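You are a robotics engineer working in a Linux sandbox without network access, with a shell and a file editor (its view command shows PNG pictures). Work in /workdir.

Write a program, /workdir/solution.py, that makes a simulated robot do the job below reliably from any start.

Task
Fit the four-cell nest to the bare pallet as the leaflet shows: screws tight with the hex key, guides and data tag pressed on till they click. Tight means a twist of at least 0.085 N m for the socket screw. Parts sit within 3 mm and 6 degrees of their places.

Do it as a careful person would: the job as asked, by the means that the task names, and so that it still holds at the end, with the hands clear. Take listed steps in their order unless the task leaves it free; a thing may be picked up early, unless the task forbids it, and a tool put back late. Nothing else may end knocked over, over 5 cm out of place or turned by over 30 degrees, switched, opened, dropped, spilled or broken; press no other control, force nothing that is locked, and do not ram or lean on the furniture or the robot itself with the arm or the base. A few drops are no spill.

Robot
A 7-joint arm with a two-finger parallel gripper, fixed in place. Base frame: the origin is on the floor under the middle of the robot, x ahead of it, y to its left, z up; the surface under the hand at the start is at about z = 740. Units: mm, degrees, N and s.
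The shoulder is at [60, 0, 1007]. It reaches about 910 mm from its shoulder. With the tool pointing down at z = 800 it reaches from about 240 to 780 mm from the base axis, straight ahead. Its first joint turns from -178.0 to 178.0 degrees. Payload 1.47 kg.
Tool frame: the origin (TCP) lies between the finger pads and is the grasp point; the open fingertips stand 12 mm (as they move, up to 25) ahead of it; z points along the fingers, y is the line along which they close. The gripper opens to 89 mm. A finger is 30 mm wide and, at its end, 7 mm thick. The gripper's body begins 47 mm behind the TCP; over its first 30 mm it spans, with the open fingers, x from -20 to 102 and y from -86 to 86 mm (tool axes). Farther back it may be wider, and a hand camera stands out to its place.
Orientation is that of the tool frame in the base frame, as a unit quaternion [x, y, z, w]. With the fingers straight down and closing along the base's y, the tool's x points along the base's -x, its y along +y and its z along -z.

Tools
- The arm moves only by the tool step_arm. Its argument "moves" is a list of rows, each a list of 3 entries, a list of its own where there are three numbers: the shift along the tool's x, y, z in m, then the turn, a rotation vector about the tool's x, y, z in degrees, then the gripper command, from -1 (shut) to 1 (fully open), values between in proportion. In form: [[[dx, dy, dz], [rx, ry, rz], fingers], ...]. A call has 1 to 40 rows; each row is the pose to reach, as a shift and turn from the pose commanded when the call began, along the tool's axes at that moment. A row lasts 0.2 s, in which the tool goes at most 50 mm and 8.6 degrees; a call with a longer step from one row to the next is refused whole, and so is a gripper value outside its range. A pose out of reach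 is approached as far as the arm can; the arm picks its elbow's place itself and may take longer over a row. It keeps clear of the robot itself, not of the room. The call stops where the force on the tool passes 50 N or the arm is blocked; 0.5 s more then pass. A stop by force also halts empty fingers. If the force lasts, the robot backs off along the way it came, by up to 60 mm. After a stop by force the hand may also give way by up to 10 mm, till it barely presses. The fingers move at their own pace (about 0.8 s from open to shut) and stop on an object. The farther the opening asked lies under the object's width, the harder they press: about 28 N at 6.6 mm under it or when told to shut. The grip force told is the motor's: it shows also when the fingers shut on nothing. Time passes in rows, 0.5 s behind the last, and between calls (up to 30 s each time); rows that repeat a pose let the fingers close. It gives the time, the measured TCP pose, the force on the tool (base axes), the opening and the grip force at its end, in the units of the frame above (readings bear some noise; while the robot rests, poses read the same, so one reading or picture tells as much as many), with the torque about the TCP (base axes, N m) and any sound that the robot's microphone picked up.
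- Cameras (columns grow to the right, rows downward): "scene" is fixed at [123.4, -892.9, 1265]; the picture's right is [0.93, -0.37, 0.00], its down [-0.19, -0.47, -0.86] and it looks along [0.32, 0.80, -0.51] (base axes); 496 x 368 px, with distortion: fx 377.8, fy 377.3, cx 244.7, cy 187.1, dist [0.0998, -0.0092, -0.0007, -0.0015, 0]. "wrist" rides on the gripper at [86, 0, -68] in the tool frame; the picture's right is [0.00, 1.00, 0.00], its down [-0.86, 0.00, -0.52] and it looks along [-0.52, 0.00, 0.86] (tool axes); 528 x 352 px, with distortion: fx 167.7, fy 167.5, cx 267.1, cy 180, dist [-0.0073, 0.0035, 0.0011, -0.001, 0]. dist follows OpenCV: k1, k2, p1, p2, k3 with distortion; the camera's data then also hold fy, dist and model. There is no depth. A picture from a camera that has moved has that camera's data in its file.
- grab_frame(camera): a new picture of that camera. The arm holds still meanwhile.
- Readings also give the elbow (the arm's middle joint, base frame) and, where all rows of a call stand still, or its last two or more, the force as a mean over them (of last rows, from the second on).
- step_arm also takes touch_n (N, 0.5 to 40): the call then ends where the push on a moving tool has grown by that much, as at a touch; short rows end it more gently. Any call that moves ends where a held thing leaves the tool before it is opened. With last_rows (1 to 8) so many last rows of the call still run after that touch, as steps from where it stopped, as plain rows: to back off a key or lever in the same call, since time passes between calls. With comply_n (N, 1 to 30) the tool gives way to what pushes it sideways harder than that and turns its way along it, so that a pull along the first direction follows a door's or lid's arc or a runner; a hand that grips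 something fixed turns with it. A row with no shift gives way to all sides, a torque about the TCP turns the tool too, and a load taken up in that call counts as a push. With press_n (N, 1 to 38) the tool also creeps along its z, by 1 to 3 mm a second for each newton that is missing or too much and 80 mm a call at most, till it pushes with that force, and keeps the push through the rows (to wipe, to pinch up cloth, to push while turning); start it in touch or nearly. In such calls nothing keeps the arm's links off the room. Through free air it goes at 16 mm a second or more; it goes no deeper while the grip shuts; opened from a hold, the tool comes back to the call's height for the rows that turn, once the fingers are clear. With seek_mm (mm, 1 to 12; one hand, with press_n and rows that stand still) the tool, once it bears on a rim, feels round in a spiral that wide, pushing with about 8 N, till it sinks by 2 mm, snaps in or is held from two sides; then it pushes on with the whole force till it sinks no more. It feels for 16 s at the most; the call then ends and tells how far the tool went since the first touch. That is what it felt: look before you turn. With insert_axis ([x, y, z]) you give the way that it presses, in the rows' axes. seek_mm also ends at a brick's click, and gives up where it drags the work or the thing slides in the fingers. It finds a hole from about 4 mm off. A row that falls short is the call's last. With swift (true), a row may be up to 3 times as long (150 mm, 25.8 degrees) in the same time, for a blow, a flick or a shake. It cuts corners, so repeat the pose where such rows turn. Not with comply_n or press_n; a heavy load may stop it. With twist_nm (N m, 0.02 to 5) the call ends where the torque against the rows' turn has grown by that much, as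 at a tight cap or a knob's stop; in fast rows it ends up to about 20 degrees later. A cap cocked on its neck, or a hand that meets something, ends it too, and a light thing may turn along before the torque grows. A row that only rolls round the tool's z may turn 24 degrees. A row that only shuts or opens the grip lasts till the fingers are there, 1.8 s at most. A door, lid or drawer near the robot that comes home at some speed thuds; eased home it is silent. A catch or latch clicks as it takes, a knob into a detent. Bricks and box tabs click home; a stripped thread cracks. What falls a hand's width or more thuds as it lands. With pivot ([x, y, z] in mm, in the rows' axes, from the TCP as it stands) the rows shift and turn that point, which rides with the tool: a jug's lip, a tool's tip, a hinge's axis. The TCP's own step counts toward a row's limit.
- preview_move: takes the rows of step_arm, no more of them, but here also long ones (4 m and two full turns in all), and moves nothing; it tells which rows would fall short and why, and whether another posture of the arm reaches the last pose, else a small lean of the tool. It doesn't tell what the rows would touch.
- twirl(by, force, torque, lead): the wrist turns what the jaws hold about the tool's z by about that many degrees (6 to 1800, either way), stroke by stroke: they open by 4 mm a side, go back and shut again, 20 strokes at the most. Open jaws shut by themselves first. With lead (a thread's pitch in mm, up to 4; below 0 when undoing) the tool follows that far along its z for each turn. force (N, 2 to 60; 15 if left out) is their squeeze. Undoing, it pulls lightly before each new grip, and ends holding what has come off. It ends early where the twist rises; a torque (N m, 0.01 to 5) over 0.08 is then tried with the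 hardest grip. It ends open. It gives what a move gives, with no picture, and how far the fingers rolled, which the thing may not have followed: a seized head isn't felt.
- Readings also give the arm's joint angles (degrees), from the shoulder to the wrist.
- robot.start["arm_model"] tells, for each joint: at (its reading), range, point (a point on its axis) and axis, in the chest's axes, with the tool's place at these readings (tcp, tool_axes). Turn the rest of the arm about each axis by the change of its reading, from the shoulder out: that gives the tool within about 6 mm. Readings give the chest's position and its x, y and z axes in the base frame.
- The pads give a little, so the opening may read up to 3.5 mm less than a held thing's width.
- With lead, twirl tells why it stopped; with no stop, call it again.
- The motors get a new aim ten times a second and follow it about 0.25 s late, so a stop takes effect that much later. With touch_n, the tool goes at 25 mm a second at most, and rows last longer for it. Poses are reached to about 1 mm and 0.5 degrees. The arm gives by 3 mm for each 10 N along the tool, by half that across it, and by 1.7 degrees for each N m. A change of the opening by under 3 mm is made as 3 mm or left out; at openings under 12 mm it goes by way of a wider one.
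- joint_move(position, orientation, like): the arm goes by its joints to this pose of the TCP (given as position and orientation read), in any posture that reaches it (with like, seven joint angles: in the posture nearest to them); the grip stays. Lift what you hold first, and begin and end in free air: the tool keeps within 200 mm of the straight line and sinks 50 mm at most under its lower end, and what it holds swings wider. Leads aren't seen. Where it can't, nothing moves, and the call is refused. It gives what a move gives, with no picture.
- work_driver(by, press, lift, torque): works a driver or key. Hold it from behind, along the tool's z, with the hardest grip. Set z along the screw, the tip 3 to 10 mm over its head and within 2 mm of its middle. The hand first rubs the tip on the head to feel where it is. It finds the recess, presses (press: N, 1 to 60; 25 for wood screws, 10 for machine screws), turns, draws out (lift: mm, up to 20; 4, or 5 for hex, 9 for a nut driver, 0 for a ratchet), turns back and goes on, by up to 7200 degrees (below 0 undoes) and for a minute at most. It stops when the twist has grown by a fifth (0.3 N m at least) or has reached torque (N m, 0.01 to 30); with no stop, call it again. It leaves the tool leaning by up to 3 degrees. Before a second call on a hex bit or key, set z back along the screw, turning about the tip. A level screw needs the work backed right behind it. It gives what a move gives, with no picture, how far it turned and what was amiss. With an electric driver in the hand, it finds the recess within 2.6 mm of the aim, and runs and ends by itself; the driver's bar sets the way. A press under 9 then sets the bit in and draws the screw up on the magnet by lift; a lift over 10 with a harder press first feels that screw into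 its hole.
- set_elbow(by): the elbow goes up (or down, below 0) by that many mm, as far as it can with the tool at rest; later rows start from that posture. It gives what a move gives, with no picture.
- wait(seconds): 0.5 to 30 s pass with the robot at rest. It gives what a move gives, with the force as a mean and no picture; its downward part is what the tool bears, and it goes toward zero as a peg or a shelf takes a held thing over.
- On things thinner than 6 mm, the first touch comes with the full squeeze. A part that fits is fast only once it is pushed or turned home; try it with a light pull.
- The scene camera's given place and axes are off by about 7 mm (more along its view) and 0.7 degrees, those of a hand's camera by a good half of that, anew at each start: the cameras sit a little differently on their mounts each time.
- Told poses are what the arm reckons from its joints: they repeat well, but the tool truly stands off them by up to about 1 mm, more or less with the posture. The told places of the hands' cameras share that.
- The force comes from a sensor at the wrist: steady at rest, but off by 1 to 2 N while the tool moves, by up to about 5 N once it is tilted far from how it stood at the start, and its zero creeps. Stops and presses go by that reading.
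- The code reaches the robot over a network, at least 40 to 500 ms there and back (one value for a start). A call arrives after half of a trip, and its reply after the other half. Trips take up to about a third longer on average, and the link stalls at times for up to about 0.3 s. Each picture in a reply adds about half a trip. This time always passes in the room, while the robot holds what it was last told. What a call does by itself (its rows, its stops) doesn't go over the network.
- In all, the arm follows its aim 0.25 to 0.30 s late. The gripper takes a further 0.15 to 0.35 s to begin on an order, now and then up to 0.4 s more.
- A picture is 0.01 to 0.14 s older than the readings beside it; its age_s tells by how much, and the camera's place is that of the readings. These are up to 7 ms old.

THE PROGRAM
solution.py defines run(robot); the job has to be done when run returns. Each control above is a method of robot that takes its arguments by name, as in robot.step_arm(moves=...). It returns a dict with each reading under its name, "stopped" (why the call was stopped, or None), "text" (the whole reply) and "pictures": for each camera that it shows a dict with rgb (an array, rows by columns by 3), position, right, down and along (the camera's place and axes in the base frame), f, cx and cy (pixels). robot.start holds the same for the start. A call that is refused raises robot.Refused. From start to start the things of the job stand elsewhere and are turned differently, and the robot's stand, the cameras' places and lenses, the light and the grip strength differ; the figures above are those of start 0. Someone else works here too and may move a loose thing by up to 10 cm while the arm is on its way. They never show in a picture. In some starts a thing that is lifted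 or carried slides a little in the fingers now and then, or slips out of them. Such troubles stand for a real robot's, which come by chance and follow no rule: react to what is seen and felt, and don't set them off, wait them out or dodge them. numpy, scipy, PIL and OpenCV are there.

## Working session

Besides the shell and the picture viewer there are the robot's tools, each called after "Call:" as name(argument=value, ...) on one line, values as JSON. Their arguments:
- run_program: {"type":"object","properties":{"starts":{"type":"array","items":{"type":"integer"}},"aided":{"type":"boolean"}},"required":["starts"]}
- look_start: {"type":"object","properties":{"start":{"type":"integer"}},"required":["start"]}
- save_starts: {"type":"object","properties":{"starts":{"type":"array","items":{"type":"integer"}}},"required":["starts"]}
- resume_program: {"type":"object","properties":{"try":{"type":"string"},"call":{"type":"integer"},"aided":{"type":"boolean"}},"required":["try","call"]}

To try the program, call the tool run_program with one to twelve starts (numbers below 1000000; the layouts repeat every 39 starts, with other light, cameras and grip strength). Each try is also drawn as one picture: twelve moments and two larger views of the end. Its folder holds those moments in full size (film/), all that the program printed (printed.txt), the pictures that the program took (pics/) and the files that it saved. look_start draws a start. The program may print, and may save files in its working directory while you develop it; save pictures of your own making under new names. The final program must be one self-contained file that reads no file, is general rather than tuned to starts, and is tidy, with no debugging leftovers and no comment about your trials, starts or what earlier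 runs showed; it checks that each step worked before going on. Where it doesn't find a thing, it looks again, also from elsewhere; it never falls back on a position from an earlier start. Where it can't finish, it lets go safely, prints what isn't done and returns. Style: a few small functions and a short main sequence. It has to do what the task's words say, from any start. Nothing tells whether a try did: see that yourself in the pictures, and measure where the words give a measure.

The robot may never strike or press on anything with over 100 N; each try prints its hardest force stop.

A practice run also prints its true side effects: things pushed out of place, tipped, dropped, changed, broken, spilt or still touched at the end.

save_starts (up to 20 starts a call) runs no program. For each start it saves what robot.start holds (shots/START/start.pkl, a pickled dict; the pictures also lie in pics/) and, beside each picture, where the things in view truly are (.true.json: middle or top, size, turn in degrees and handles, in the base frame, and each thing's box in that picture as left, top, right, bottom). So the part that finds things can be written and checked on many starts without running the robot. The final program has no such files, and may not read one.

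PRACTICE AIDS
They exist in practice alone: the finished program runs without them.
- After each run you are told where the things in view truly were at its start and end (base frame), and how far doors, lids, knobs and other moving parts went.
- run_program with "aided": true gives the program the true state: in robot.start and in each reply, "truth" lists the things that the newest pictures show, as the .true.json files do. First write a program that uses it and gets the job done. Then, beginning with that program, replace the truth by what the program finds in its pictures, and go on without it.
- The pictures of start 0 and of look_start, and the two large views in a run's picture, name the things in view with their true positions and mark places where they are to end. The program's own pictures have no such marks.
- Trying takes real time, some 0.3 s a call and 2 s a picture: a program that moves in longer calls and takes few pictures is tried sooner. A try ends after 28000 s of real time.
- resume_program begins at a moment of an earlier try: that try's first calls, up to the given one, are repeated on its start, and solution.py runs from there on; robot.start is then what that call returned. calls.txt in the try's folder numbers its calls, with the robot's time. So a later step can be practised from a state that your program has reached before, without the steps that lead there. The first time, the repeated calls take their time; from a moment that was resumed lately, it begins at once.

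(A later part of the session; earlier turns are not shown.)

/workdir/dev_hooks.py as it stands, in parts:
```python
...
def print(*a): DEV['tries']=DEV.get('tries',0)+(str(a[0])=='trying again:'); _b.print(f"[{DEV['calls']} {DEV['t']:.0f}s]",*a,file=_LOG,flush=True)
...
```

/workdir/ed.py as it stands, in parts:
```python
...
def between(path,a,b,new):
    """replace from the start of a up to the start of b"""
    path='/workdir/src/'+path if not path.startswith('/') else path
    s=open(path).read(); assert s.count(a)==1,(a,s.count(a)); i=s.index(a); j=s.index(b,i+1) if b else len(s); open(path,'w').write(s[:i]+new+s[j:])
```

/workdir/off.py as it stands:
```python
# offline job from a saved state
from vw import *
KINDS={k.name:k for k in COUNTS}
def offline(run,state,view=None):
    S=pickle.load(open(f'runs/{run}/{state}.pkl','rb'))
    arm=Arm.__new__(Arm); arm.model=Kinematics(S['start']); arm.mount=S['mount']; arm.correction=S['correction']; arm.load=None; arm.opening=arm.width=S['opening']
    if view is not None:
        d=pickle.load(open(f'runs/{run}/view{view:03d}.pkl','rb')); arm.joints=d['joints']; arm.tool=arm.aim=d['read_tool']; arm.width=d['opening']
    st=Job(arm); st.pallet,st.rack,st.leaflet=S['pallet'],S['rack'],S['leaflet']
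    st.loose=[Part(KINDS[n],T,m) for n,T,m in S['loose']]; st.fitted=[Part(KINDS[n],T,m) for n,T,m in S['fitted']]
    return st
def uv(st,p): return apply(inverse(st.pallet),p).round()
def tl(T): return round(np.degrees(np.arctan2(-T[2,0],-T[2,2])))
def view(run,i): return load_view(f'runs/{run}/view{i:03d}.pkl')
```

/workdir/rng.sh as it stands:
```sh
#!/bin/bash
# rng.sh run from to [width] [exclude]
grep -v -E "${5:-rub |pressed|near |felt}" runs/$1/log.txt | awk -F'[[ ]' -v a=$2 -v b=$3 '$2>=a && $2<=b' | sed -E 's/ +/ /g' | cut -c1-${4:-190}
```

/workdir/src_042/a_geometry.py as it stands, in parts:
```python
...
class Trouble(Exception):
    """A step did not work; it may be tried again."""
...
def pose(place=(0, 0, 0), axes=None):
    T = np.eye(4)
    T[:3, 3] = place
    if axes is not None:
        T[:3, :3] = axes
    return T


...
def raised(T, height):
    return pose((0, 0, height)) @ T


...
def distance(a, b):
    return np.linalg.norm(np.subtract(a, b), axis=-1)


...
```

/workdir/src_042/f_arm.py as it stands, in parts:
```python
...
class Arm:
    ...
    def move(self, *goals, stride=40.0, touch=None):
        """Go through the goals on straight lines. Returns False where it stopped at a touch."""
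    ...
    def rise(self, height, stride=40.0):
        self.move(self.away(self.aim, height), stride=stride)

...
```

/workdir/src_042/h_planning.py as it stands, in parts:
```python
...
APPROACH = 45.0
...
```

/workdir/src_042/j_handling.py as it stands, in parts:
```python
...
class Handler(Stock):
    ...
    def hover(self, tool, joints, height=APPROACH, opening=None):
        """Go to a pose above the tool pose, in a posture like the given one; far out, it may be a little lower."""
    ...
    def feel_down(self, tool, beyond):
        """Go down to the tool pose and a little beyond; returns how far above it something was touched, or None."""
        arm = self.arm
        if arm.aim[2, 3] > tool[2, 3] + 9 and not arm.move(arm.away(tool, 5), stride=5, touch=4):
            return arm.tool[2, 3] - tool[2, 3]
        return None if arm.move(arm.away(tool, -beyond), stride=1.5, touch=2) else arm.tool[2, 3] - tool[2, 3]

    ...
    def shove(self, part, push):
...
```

```bash
cd /workdir && ./rng.sh 042_start102 150 185 420; echo; ./rng.sh 042_start104 160 190 420; sed -n 155,166p runs/042_start102/calls.txt;  sed -n 166,176p runs/042_start104/calls.txt; cat t31.py
```

```text
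[151 250s] DONE screw true-est [ 0.12 0.07 -0.74] tilt 0 0.0 yaw -132.0 -45.0 
[151 250s] === advance screw [108. -45. 16.]
[156 262s] SHOVE screw [255. -89. -23.] [ 0. -75. 0.] False 0 0
[163 294s] step_arm {'touch_n': 10} [442.4, 233.8, 771.6] F [0.1, -0.2, 0.4] w 0.0 ['stopped in row 13: the force on the tool passed its limit at 50 N (the readings are from after the stop)']
[163 294s] trying again: the arm stopped: stopped in row 13: the force on the tool passed its limit at 50 N (the readings are from after the stop); the commanded pose is now the measured one
[169 306s] take screw [ 254. -112. -26.] m0.90 cost 2.8 w 10 25 tilts 48 -38 to [108. -45. 27.] view 37
[178 323s] width 9.6
[182 328s] hold screw true-est [-0.56 -0.42 -1.58] tilt 0 0.2 yaw -16.0 89.9 ('in tool', array([-1.3, -0.6, 1. ]))
[182 328s] inhand fit 38 [-0.3 0.1 -0.3] [ 0.1 -0.3 -0. ] 0.62 tilt -37

[162 287s] DONE screw true-est [ 0.68 -0.11 0.46] tilt 0 0.0 yaw 153.0 -90.0 
[162 287s] === advance screw [108. -45. 16.]
[167 299s] SHOVE screw [267. -53. -22.] [-11. -86. 0.] True 0 0
[173 334s] step_arm {'touch_n': 10} [434.6, -205.2, 774.8] F [0.5, 0.4, -0.1] w 0.0 ['stopped in row 5: the force on the tool passed its limit at 50 N (the readings are from after the stop)']
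[173 334s] trying again: the arm stopped: stopped in row 5: the force on the tool passed its limit at 50 N (the readings are from after the stop); the commanded pose is now the measured one
[178 345s] take screw [263. -62. -22.] m0.88 cost 4.6 w 34 41 tilts 0 0 to [150. 85. 4.] view 38
[186 367s] width 34.1
155 261.5 s joint_move
156 261.6 s grab_frame
157 282.2 s joint_move
158 283.4 s joint_move
159 284.9 s step_arm
160 287.4 s step_arm
161 289.7 s step_arm
162 290.6 s step_arm
163 293.8 s step_arm
164 295.3 s step_arm
165 298.8 s joint_move
166 299.0 s grab_frame
166 299.1 s joint_move
167 299.4 s grab_frame
168 325.0 s joint_move
169 326.4 s step_arm
170 328.9 s step_arm
171 331.1 s step_arm
172 332.1 s step_arm
173 333.8 s step_arm
174 335.2 s step_arm
175 338.5 s joint_move
176 338.8 s grab_frame
from off import *
import re
def case(run,call):
    states=sorted([int(re.findall(r'state(\d+)',p)[0]) for p in glob.glob(f'runs/{run}/state[0-9]*.pkl')])
    s=max([x for x in states if x<=call],default='')
    P=sorted(glob.glob(f'runs/{run}/view*.pkl')); calls=[pickle.load(open(p,'rb'))['call'] for p in P]
    i=max(k for k,c in enumerate(calls) if c<=call)
    return offline(run,f'state{s}',i),[view(run,i-1),view(run,i)]
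def draw(st,p,pu,name):
    k=2.0; c=apply(inverse(st.pallet),p.place); im=np.full((520,400,3),255,np.uint8)
    def px(P): q=apply(inverse(st.pallet),P); return np.int32(np.c_[200+(q[:,0]-c[0])*k,260-(q[:,1]-c[1])*k])
    def poly(P,col,w=1): cv2.polylines(im,[cv2.convexHull(px(P))],True,col,w)
    B=st.obstacles(p)
    for T,h in zip(B.poses,B.halves):
        if h.max()<250: poly(apply(T,np.array(list(itertools.product((-1,1),repeat=3)))*h),(0,0,0))
    for S in p.kind.solids: poly(apply(p.pose,S),(255,0,0))
    if pu:
      for T,col in((pu.start,(0,150,0)),(pu.end,(0,0,255))):
        for s in(-1,1):
            poly(apply(T,list(itertools.product((-15.2,15.2),(s*pu.opening/2,s*(pu.opening/2+7)),(fingertip(pu.opening),fingertip(pu.opening)-6)))),col)
    cv2.putText(im,name,(4,16),0,0.5,(255,0,255),1)
    return im
if __name__=='__main__':
  ims=[]
  for run in sorted(glob.glob('runs/03[478]_start*')):
    run=run[5:]; last=None; n=0
    for l in open(f'runs/{run}/log.txt'):
        m=re.match(r'\[(\d+) .*SHOVE (.*?) \[(.*?)\]',l)
        if not m: continue
        at=np.array(m[3].split(),float)
        if last is not None and distance(at,last)<14 or n>=2: continue
        last=at; n+=1
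        if len(sys.argv)>1 and not re.search(sys.argv[1],run): continue
        st,V=case(run,int(m[1])); kind=KINDS[m[2]]; place=apply(st.pallet,at)
        ps=[q for q in st.loose if q.kind is kind]
        if not ps: continue
        p=min(ps,key=lambda q:distance(q.place,place)); p.pose=pose(place,p.pose[:3,:3])
        ok=st.measure(p,V); t=time.time()
        pu=plan_push(st.arm.model,p,heading(st.pallet[:3,0]),st.scene(p),[])
        print(run,m[1],kind.name,ok,uv(st,p.place),(inverse(st.pallet)@p.pose)[:3,2],'->',pu and (uv(st,pu.end[:3,3])-uv(st,pu.start[:3,3]),pu.on_shank,pu.opening,tl(pu.start),round(pu.cost,1)),'%.0fs'%(time.time()-t),flush=True)
        ims.append(draw(st,p,pu,run))
  sheet(ims,5,scale=0.8)
```

```bash
cd /workdir && ./rng.sh 042_start78 340 520 200 'rub|near' | head -70; echo ....; ./rng.sh 042_start78 800 860 220 'near'; echo; ./rng.sh 042_start102 600 660 200
```

```text
[348 739s] step_arm {'press_n': 5.2} [537.6, -202.6, 899.5] F [-0.6, -0.2, 1.3] w 18.1 ['stopped in row 16: the torque grew by the amount asked']
[351 744s] is_tight True eased to 0.0 free 0.02
[352 746s] DONE screw true-est [ 0.75 0.4 -5.24] tilt 0 0.0 yaw 65.0 -90.1 
[352 746s] === tighten screw [-108. 45. 16.]
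[362 772s] trying again: the key has shifted in the fingers
[362 772s] PUT BACK
[371 784s] key tip in tool [ -0.4 0.2 107.7]
[371 784s] hold hex key true-est [1.26 0.66 0.74] tilt 0 0.4 yaw 0.0 -0.0 ('in tool', array([ 1.3, -0.7, -0.7]))
[374 790s] felt None
[374 792s] MOVED hex key [412.0, -384.0, 806.0] 0.0 -> [412.0, -384.0, 796.0] 0.0 1
[376 794s] pressed (8,) {} [ 0.3 -0.3 0. ] [-2.1 1.5 8.7]
[383 807s] take hex key [290. -80. 26.] m0.84 cost 0.0 w 18 33 tilts 0 0 to [290. -80. 26.] view 75
[389 821s] felt None
[392 826s] width 17.6
[428 926s] step_arm {'press_n': 5.2} [536.6, 12.7, 897.0] F [-0.6, 0.0, 0.5] w 18.1 ['stopped in row 17: the torque grew by the amount asked']
[431 930s] is_tight True eased to 0.01 free 0.02
[432 932s] DONE screw true-est [ 0.45 0.4 -5.24] tilt 0 0.0 yaw -121.0 -90.1 
[432 932s] === tighten screw [108. -45. 16.]
[457 1008s] trying again: the key has shifted in the fingers
[457 1008s] PUT BACK
[461 1014s] key tip in tool [ 0. 0.3 107.2]
[461 1014s] hold hex key true-est [ 1.78 2.01 -0.39] tilt 0 0.2 yaw 0.0 -0.0 ('in tool', array([ 1.8, -2. , 0.4]))
[464 1020s] felt None
[464 1022s] MOVED hex key [413.0, -384.0, 807.0] 0.0 -> [413.0, -385.0, 796.0] 0.0 0
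[466 1024s] pressed (8,) {} [ 0.4 -0.5 0. ] [-1.7 1.4 8. ]
[473 1038s] take hex key [290. -78. 26.] m0.81 cost 0.0 w 18 33 tilts 2 0 to [290. -80. 26.] view 90
[479 1051s] felt None
[482 1056s] width 18.1
[498 1101s] step_arm {'press_n': 5.2} [446.8, -203.0, 896.8] F [-0.7, -0.1, 0.4] w 18.1 ['stopped in row 17: the torque grew by the amount asked']
[501 1106s] is_tight True eased to 0.01 free 0.02
[502 1108s] DONE screw true-est [ 0.75 0.27 -5.24] tilt 0 0.0 yaw 90.0 -90.1 
[502 1108s] === tighten screw [-108. -45. 16.]
....
[800 1703s] take side guide [150. 85. 32.] m0.84 cost 3.1 w 18 33 tilts -52 38 to [ 0. -86. 20.] view 136
[809 1722s] felt None
[811 1725s] width 18.1
[817 1735s] hold side guide true-est [ 0.26 0.68 -4.35] tilt 3 0.2 yaw 90.0 -89.9 ('in tool', array([ 2.1, -0.3, 3.9]))
[817 1735s] inhand fit 137 [1.4 0.2 0.6] [ 0. 1.8 -0.8] 0.64 tilt 37
[820 1741s] felt -3.4
[821 1742s] pressed (5, 0.6) {} [ 0. -0.2 -0.4] [-1.5 0.3 4.3]
[822 1760s] step_arm {'press_n': 10, 'seek_mm': 4} [405.5, -116.5, 817.3] F [1.3, 5.5, 6.0] w 18.1 ['the tool went since the first touch: [-0.5, -1.5, -1.7]']
[822 1760s] pressed (10,) {'seek_mm': 4} [-0.4 -1.5 -1.8] [1.3 5.5 6. ]
[822 1760s] way in False
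[822 1760s] trying again: the side guide does not go in
[823 1761s] PUT BACK
[830 1775s] felt 1.3
[838 1789s] take side guide [146. 87. 32.] m0.87 cost 3.1 w 18 33 tilts 52 -38 to [ 0. -86. 20.] view 140
[845 1803s] felt None
[847 1806s] width 18.1
[856 1818s] hold side guide true-est [ 0.34 0.93 -1.01] tilt 0 0.1 yaw -90.0 -90.1 ('in tool', array([-1.4, -0.3, 0.2]))
[856 1818s] inhand fit 141 [-0.5 0.5 0.1] [ 0.6 -0. -0. ] 0.82 tilt -38
[859 1824s] felt None

[604 1153s] step_arm {'press_n': 35} [406.0, 554.9, 835.6] F [-9.4, -15.3, 34.6] w 0.0 ['heard: snap']
[607 1156s] DONE side guide true-est [ 1.11 0.79 -0.74] tilt 0 0.0 yaw 135.0 -45.0 
[607 1156s] === advance side guide [ -0. -86. 20.]
[611 1164s] take side guide [-104. -174. -20.] m0.75 cost 4.3 w 64 71 tilts -34 53 to [ -0. -86. 20.] view 105
[619 1181s] step_arm {} [153.8, 434.5, 813.1] F [-0.3, -0.2, 0.1] w 53.3 ['stopped in row 3: the held thing left the tool']
[619 1181s] trying again: it slipped out of the fingers
[619 1181s] LOOK FOR {'side guide': 1} view 106
[625 1187s] still missing {}
[630 1195s] take side guide [ -85. -193. -20.] m0.84 cost 3.2 w 64 79 tilts -36 53 to [ -0. -86. 20.] view 111
[638 1209s] width 63.9
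[645 1219s] hold side guide true-est [-0.78 -0.06 -2.6 ] tilt 2 0.1 yaw 135.0 134.9 ('in tool', array([2.4, 0.5, 1.1]))
[645 1219s] inhand fit 112 [-0.2 0.1 1.4] [ 0.5 -0.1 0.9] 0.78 tilt 52
[650 1226s] step_arm {'press_n': 10, 'seek_mm': 4} [271.8, 420.7, 803.0] F [0.0, -0.4, 0.5] w 63.9 ['the tool went since the first touch: [-1.4, -0.5, -10.2]', 'stopped in row 5: it sank and bears aga
[650 1226s] way in True
```

```bash
cd /workdir && for f in runs/0[34]*_start*/log.txt; do awk -v f=$f '/\] take /{n++; k=$4" "$5} /slipped out/{print f, n, k}' $f; done
```

```text
runs/030_start0/log.txt 7 screw [-165.
runs/030_start6/log.txt 1 rail [-284.
runs/030_start6/log.txt 2 rail [-394.
runs/030_start6/log.txt 4 rail [-201.
runs/031_start1/log.txt 2 rail [-408.
runs/031_start11/log.txt 1 rail [-401.
runs/031_start11/log.txt 7 screw [277.
runs/031_start6/log.txt 7 screw [-165.
runs/031_start7/log.txt 2 rail [-259.
runs/031_start7/log.txt 11 hex key
runs/034_start12/log.txt 4 screw [
runs/034_start13/log.txt 8 hex key
runs/034_start21/log.txt 14 stop post
runs/034_start21/log.txt 16 stop post
runs/034_start21/log.txt 17 stop post
runs/034_start21/log.txt 19 stop post
runs/034_start21/log.txt 20 stop post
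runs/034_start21/log.txt 21 stop post
runs/034_start21/log.txt 22 stop post
runs/034_start21/log.txt 23 stop post
runs/034_start21/log.txt 24 stop post
runs/034_start21/log.txt 25 stop post
runs/034_start21/log.txt 26 stop post
runs/034_start21/log.txt 29 stop post
runs/034_start21/log.txt 30 stop post
runs/037_start26/log.txt 5 screw [271.
runs/037_start28/log.txt 5 screw [
runs/037_start30/log.txt 9 hex key
runs/038_start23/log.txt 5 screw [
runs/038_start23/log.txt 17 side guide
runs/038_start30/log.txt 6 screw [-166.
runs/038_start30/log.txt 9 hex key
runs/038_start35/log.txt 3 screw [
runs/038_start35/log.txt 18 stop post
runs/039_start45/log.txt 10 hex key
runs/039_start47/log.txt 11 hex key
runs/039_start48/log.txt 9 hex key
runs/039_start48/log.txt 18 stop post
runs/039_start48/log.txt 19 stop post
runs/039_start51/log.txt 14 stop post
runs/039_start68/log.txt 16 stop post
runs/039_start68/log.txt 22 stop post
runs/042_start102/log.txt 13 side guide
```

```bash
cd /workdir && grep -h "hold rail" runs/0[34]*_start*/log.txt | cut -c1-150 | awk '{print}' | sed 's/.*true-est//' | python3 -c "
import sys,re
import numpy as np
R=[]
for l in sys.stdin:
    m=re.match(r'\s*\[(.*?)\] tilt (\S+) (\S+)',l)
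    R.append([*map(float,m[1].split()),float(m[2])])
R=np.array(R); print(len(R)); print(R[np.argsort(R[:,2])][:15]); print(R[np.argsort(-R[:,3])][:6])
"
```

```text
140
[[ 0.48 -0.85 -6.05  0.  ]
 [-0.18  0.46 -4.25  0.  ]
 [-0.04  0.5  -4.19  0.  ]
 [-0.12 -0.11 -3.89  0.  ]
 [ 0.44  0.22 -3.66  0.  ]
 [-0.05 -0.35 -3.    0.  ]
 [-0.07  0.05 -2.63  0.  ]
 [-1.14  0.68 -2.41  0.  ]
 [-0.97  0.41 -2.38  0.  ]
 [-0.7   0.63 -2.37  0.  ]
 [-0.49  0.13 -2.1   0.  ]
 [ 1.53 -0.46 -2.06  0.  ]
 [ 1.01 -0.34 -1.54  0.  ]
 [-0.2   0.21 -1.5   0.  ]
 [ 0.32  0.19 -1.49  0.  ]]
[[-0.78 -0.12 -0.15  1.  ]
 [ 0.39  0.23 -0.2   0.  ]
 [ 0.08  0.52 -1.29  0.  ]
 [ 0.74 -0.47 -0.28  0.  ]
 [-0.95  0.61  0.11  0.  ]
 [-0.22  0.17 -1.1   0.  ]]
```

```bash
cd /workdir && for r in 031_start1 031_start11 031_start7 030_start6; do echo "## $r"; grep -n -B4 -A8 "slipped out" runs/$r/log.txt | head -24 | cut -c1-200; done
```

```text
## 031_start1
21-[64 128s]     near 21 [ 0.  -0.1  0. ] m1.00
22-[66 133s]     felt None
23-[68 136s]    width 27.9
24-[69 138s]      joint_move {} [604.3, 169.6, 837.4] F [1.0, -5.7, 0.7] w 0.0 ['stopped: the held thing left the tool']
25:[69 138s] trying again: it slipped out of the fingers
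26-[69 138s] LOOK FOR {'rail': 1} view 22
27-[75 146s]    still missing {}
28-[79 158s]     near 25 [-2.1 -0.7 -0. ] m0.62
29-[79 158s] SHOVE rail [-261.   60.  -13.] [-15. -36.   0.] False 0 0
30-[83 168s]     felt None
31-[91 182s]     near 27 [ 1.1 -0.5  0. ] m0.00
32-[96 194s]     near 29 [ 0. -0.  0.] m0.74
33-[96 194s] SHOVE rail [-262.   64.  -14.] [-10. -10.   0.] False 0 0
## 031_start11
6-[36 84s] take rail [-401.   24.  -19.] m0.67 cost 0.9 w 28 43 tilts 0 0 to [ 0. 45. 11.] view 16
7-[39 88s]     near 16 [-0.3  0.1  0. ] m1.00
8-[41 93s]     felt None
9-[43 96s]      step_arm {} [516.0, 407.0, 813.0] F [0.1, -0.2, 0.0] w 0.0 ['stopped in row 3: the held thing left the tool']
10:[43 96s] trying again: it slipped out of the fingers
11-[43 96s] LOOK FOR {'rail': 1} view 17
12-[49 106s]    still missing {}
13-[53 112s]     near 20 [ 0.1 -0.1  0.3] m0.83
14-[53 112s]     near 20 [0.1 0.7 0.6] m0.83
15-[53 112s] take rail [-402.   24.  -18.] m0.83 cost 0.9 w 28 43 tilts 0 0 to [ 0. 45. 11.] view 22
16-[57 121s]     near 22 [-0.2 -0.1 -0.6] m1.00
17-[59 125s]     felt None
18-[61 129s]    width 27.9
--
88-[235 460s]     near 59 [ 0.1 -0.1 -0. ] m0.88
89-[237 466s]     felt -1.0
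90-[240 469s]    width 34.1
91-[241 471s]      joint_move {} [642.6, -189.5, 820.3] F [1.9, 3.8, -0.2] w 0.0 ['stopped: the held thing left the tool']
92:[241 471s] trying again: it slipped out of the fingers
93-[241 471s] LOOK FOR {'screw': 1} view 60
94-[247 478s]    still missing {}
95-[251 486s] take screw [278. 167. -26.] m0.91 cost 4.4 w 34 41 tilts 0 0 to [-165.   70.    4.] view 65
96-[254 494s]     near 65 [ 0.   0.2 -0. ] m0.88
97-[256 499s]     felt -1.0
## 031_start7
24-[69 145s]     near 25 [ 0.  -0.1  0.2] m1.00
25-[71 150s]     felt -0.9
26-[74 154s]    width 28.0
27-[75 156s]      joint_move {} [266.3, 625.5, 863.9] F [-0.4, -0.2, -0.4] w 0.0 ['stopped: the held thing left the tool']
28:[75 156s] trying again: it slipped out of the fingers
29-[75 156s] LOOK FOR {'rail': 1} view 26
30-[81 166s]    still missing {}
31-[85 174s]     near 29 [0.1 0.1 0.2] m1.00
32-[85 174s] take rail [-256.  100.  -19.] m1.00 cost 2.5 w 28 35 tilts -7 -7 to [  0. -45.  11.] view 31
33-[88 180s]     near 31 [ 0.3 -0.2 -0. ] m1.00
34-[90 186s]     felt -2.8
35-[93 190s]    width 28.0
36-[96 194s]     hold rail true-est [-0.17  0.08 -0.61] tilt 0 0.2 yaw -45.0 -45.1 ('in tool', array([-0.3,  0.1,  0.6]))
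--
112-[308 618s]     felt None
113-[310 621s]    width 17.6
114-[311 624s]     MOVED hex key [677.0, 131.0, 850.0] 45.0 -> [591.0, 289.0, 779.0] 154.0 51
115-[312 624s]      joint_move {} [603.5, 245.5, 916.1] F [-1.2, 2.1, 0.6] w 0.0 ['heard: thud', 'stopped: the held thing left the tool']
116:[312 624s] trying again: it slipped out of the fingers
117-[312 624s] LOOK FOR {'hex key': 1} view 72
118-[312 626s]     MOVED hex key [591.0, 289.0, 779.0] 154.0 -> [596.0, 285.0, 776.0] 153.0 48
119-[318 632s]     near 72 [-0.9  0.9 -0. ] m0.07
120-[318 632s]    still missing {'hex key': 1}
121-[318 632s] === advance hex key [390.  30.  26.]
## 030_start6
7-[38 88s]     near 15 [-0.2  0.1 -0.1] m1.00
8-[40 93s]     felt None
9-[42 96s]    width 27.9
10-[43 98s]      joint_move {} [321.6, 490.2, 863.4] F [7.0, -2.6, 1.9] w 0.0 ['stopped: the held thing left the tool']
11:[43 98s] trying again: it slipped out of the fingers
12-[43 98s] LOOK FOR {'rail': 1} view 16
13-[49 105s]    still missing {}
14-[53 113s]     near 19 [0.1 0.5 0.3] m1.00
15-[53 113s] take rail [-394.   66.  -18.] m1.00 cost 1.3 w 28 43 tilts -15 -15 to [-0. 45. 11.] view 21
16-[57 122s]     near 21 [ 0.  -0.1 -0.2] m1.00
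17-[59 127s]     felt -1.8
18-[62 131s]    width 27.9
19-[63 133s]      joint_move {} [222.9, 664.9, 834.3] F [3.6, -0.2, 1.7] w 0.0 ['stopped: the held thing left the tool']
20:[63 133s] trying again: it slipped out of the fingers
21-[63 133s] LOOK FOR {'rail': 1} view 22
22-[69 142s]    still missing {}
23-[73 150s]     near 25 [-0.   0.3  0. ] m1.00
24-[73 150s] take rail [-356.   77.  -19.] m1.00 cost 1.3 w 28 43 tilts -15 -15 to [-0. 45. 11.] view 27
25-[76 156s]     near 27 [ 0.1 -0.2 -0.1] m1.00
26-[78 161s]     felt -1.8
27-[81 165s]    width 27.9
28-[84 169s]     hold rail true-est [ 0.47  0.29 -1.29] tilt 0 0.3 yaw 135.0 -45.2 ('in tool', array([-0.2, -0.5,  1.3]))
--
36-[97 189s] take rail [-201.   10.   12.] m1.00 cost 2.2 w 28 43 tilts 8 7 to [ -0. -45.  11.] view 32
```

```bash
cd /workdir && cat > e43.py <<'EOF'
from ed import *
between('j_handling.py','    def shove(self, part, push):',None,'''    def shove(self, part, push):
        """Push a part along in short stages, as far as it goes easily."""
        arm = self.arm
        self.hover(push.start, push.joints, opening=push.opening)
        touched = self.feel_down(push.start, 4)
        if touched is not None and touched > 3:
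            raise Trouble('something is in the way of the fingers')
        height = (touched or 0) + (-1.2 if push.on_shank else 1.2 * (touched is not None))
        arm.move(raised(push.start, height))
        at_rest, stages = arm.force, int(distance(push.start[:3, 3], push.end[:3, 3]) / 8) + 1
        for stage in np.linspace(push.start, push.end, stages + 1)[1:]:
            if not arm.move(raised(stage, height), stride=5, touch=10) or distance(arm.force, at_rest) > 12:
                break
        gone = max(0.0, (arm.tool[:3, 3] - push.start[:3, 3]) @ push.way - 3)
        part.pose = pose(gone * push.way) @ part.pose
        arm.move(raised(pose(-2 * push.way) @ arm.aim, 3))
        arm.move(raised(push.start, 3), stride=10, touch=10)
        arm.rise(APPROACH, stride=15)


''')
EOF
python3 e43.py && ./build.sh dev_trace.py exp_full.py && cat src/a_geometry.py | head -60
```

```text
2342 solution.py
"""Fit the four-cell nest to the bare pallet.

The hand camera is calibrated on the pallet's holes and finds the loose parts. Each part is
grasped so that one turn of the hand brings it to its place; where that is not possible it is
first laid down in a better pose. Lengths are in mm, angles in degrees, poses are 4 x 4 matrices
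in the robot's base frame.
"""
import contextlib
import itertools
from dataclasses import dataclass

import cv2
import numpy as np
from scipy.optimize import least_squares
from scipy.spatial.transform import Rotation

X, Y, Z = np.eye(3)


class Trouble(Exception):
    """A step did not work; it may be tried again."""


class Stuck(Exception):
    """A step cannot be done."""


# ---------------------------------------------------------------- geometry

def pose(place=(0, 0, 0), axes=None):
    T = np.eye(4)
    T[:3, 3] = place
    if axes is not None:
        T[:3, :3] = axes
    return T


def turn(rotvec):
    return pose(axes=Rotation.from_rotvec(rotvec, degrees=True).as_matrix())


def nudged(T, step):
    """T shifted by step[:3] and turned about its own origin by step[3:], in base axes."""
    return pose(T[:3, 3] + step[:3], turn(step[3:6])[:3, :3] @ T[:3, :3])


def raised(T, height):
    return pose((0, 0, height)) @ T


def set_upright(T, pivot):
    """T, which leans a little, turned about a point on its z axis so that this points up."""
    return nudged(T @ pose(pivot * Z), np.r_[0, 0, 0, np.degrees(np.cross(T[:3, 2], Z))]) @ pose(-pivot * Z)


def backed(tool, length):
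    """The tool pose moved as nearly upwards as the fingers can slide along what is between them."""
    across = tool[..., :3, 1]
    moved = tool.copy()
    moved[..., :3, 3] += length * unit(Z - across * across[..., 2:])
```

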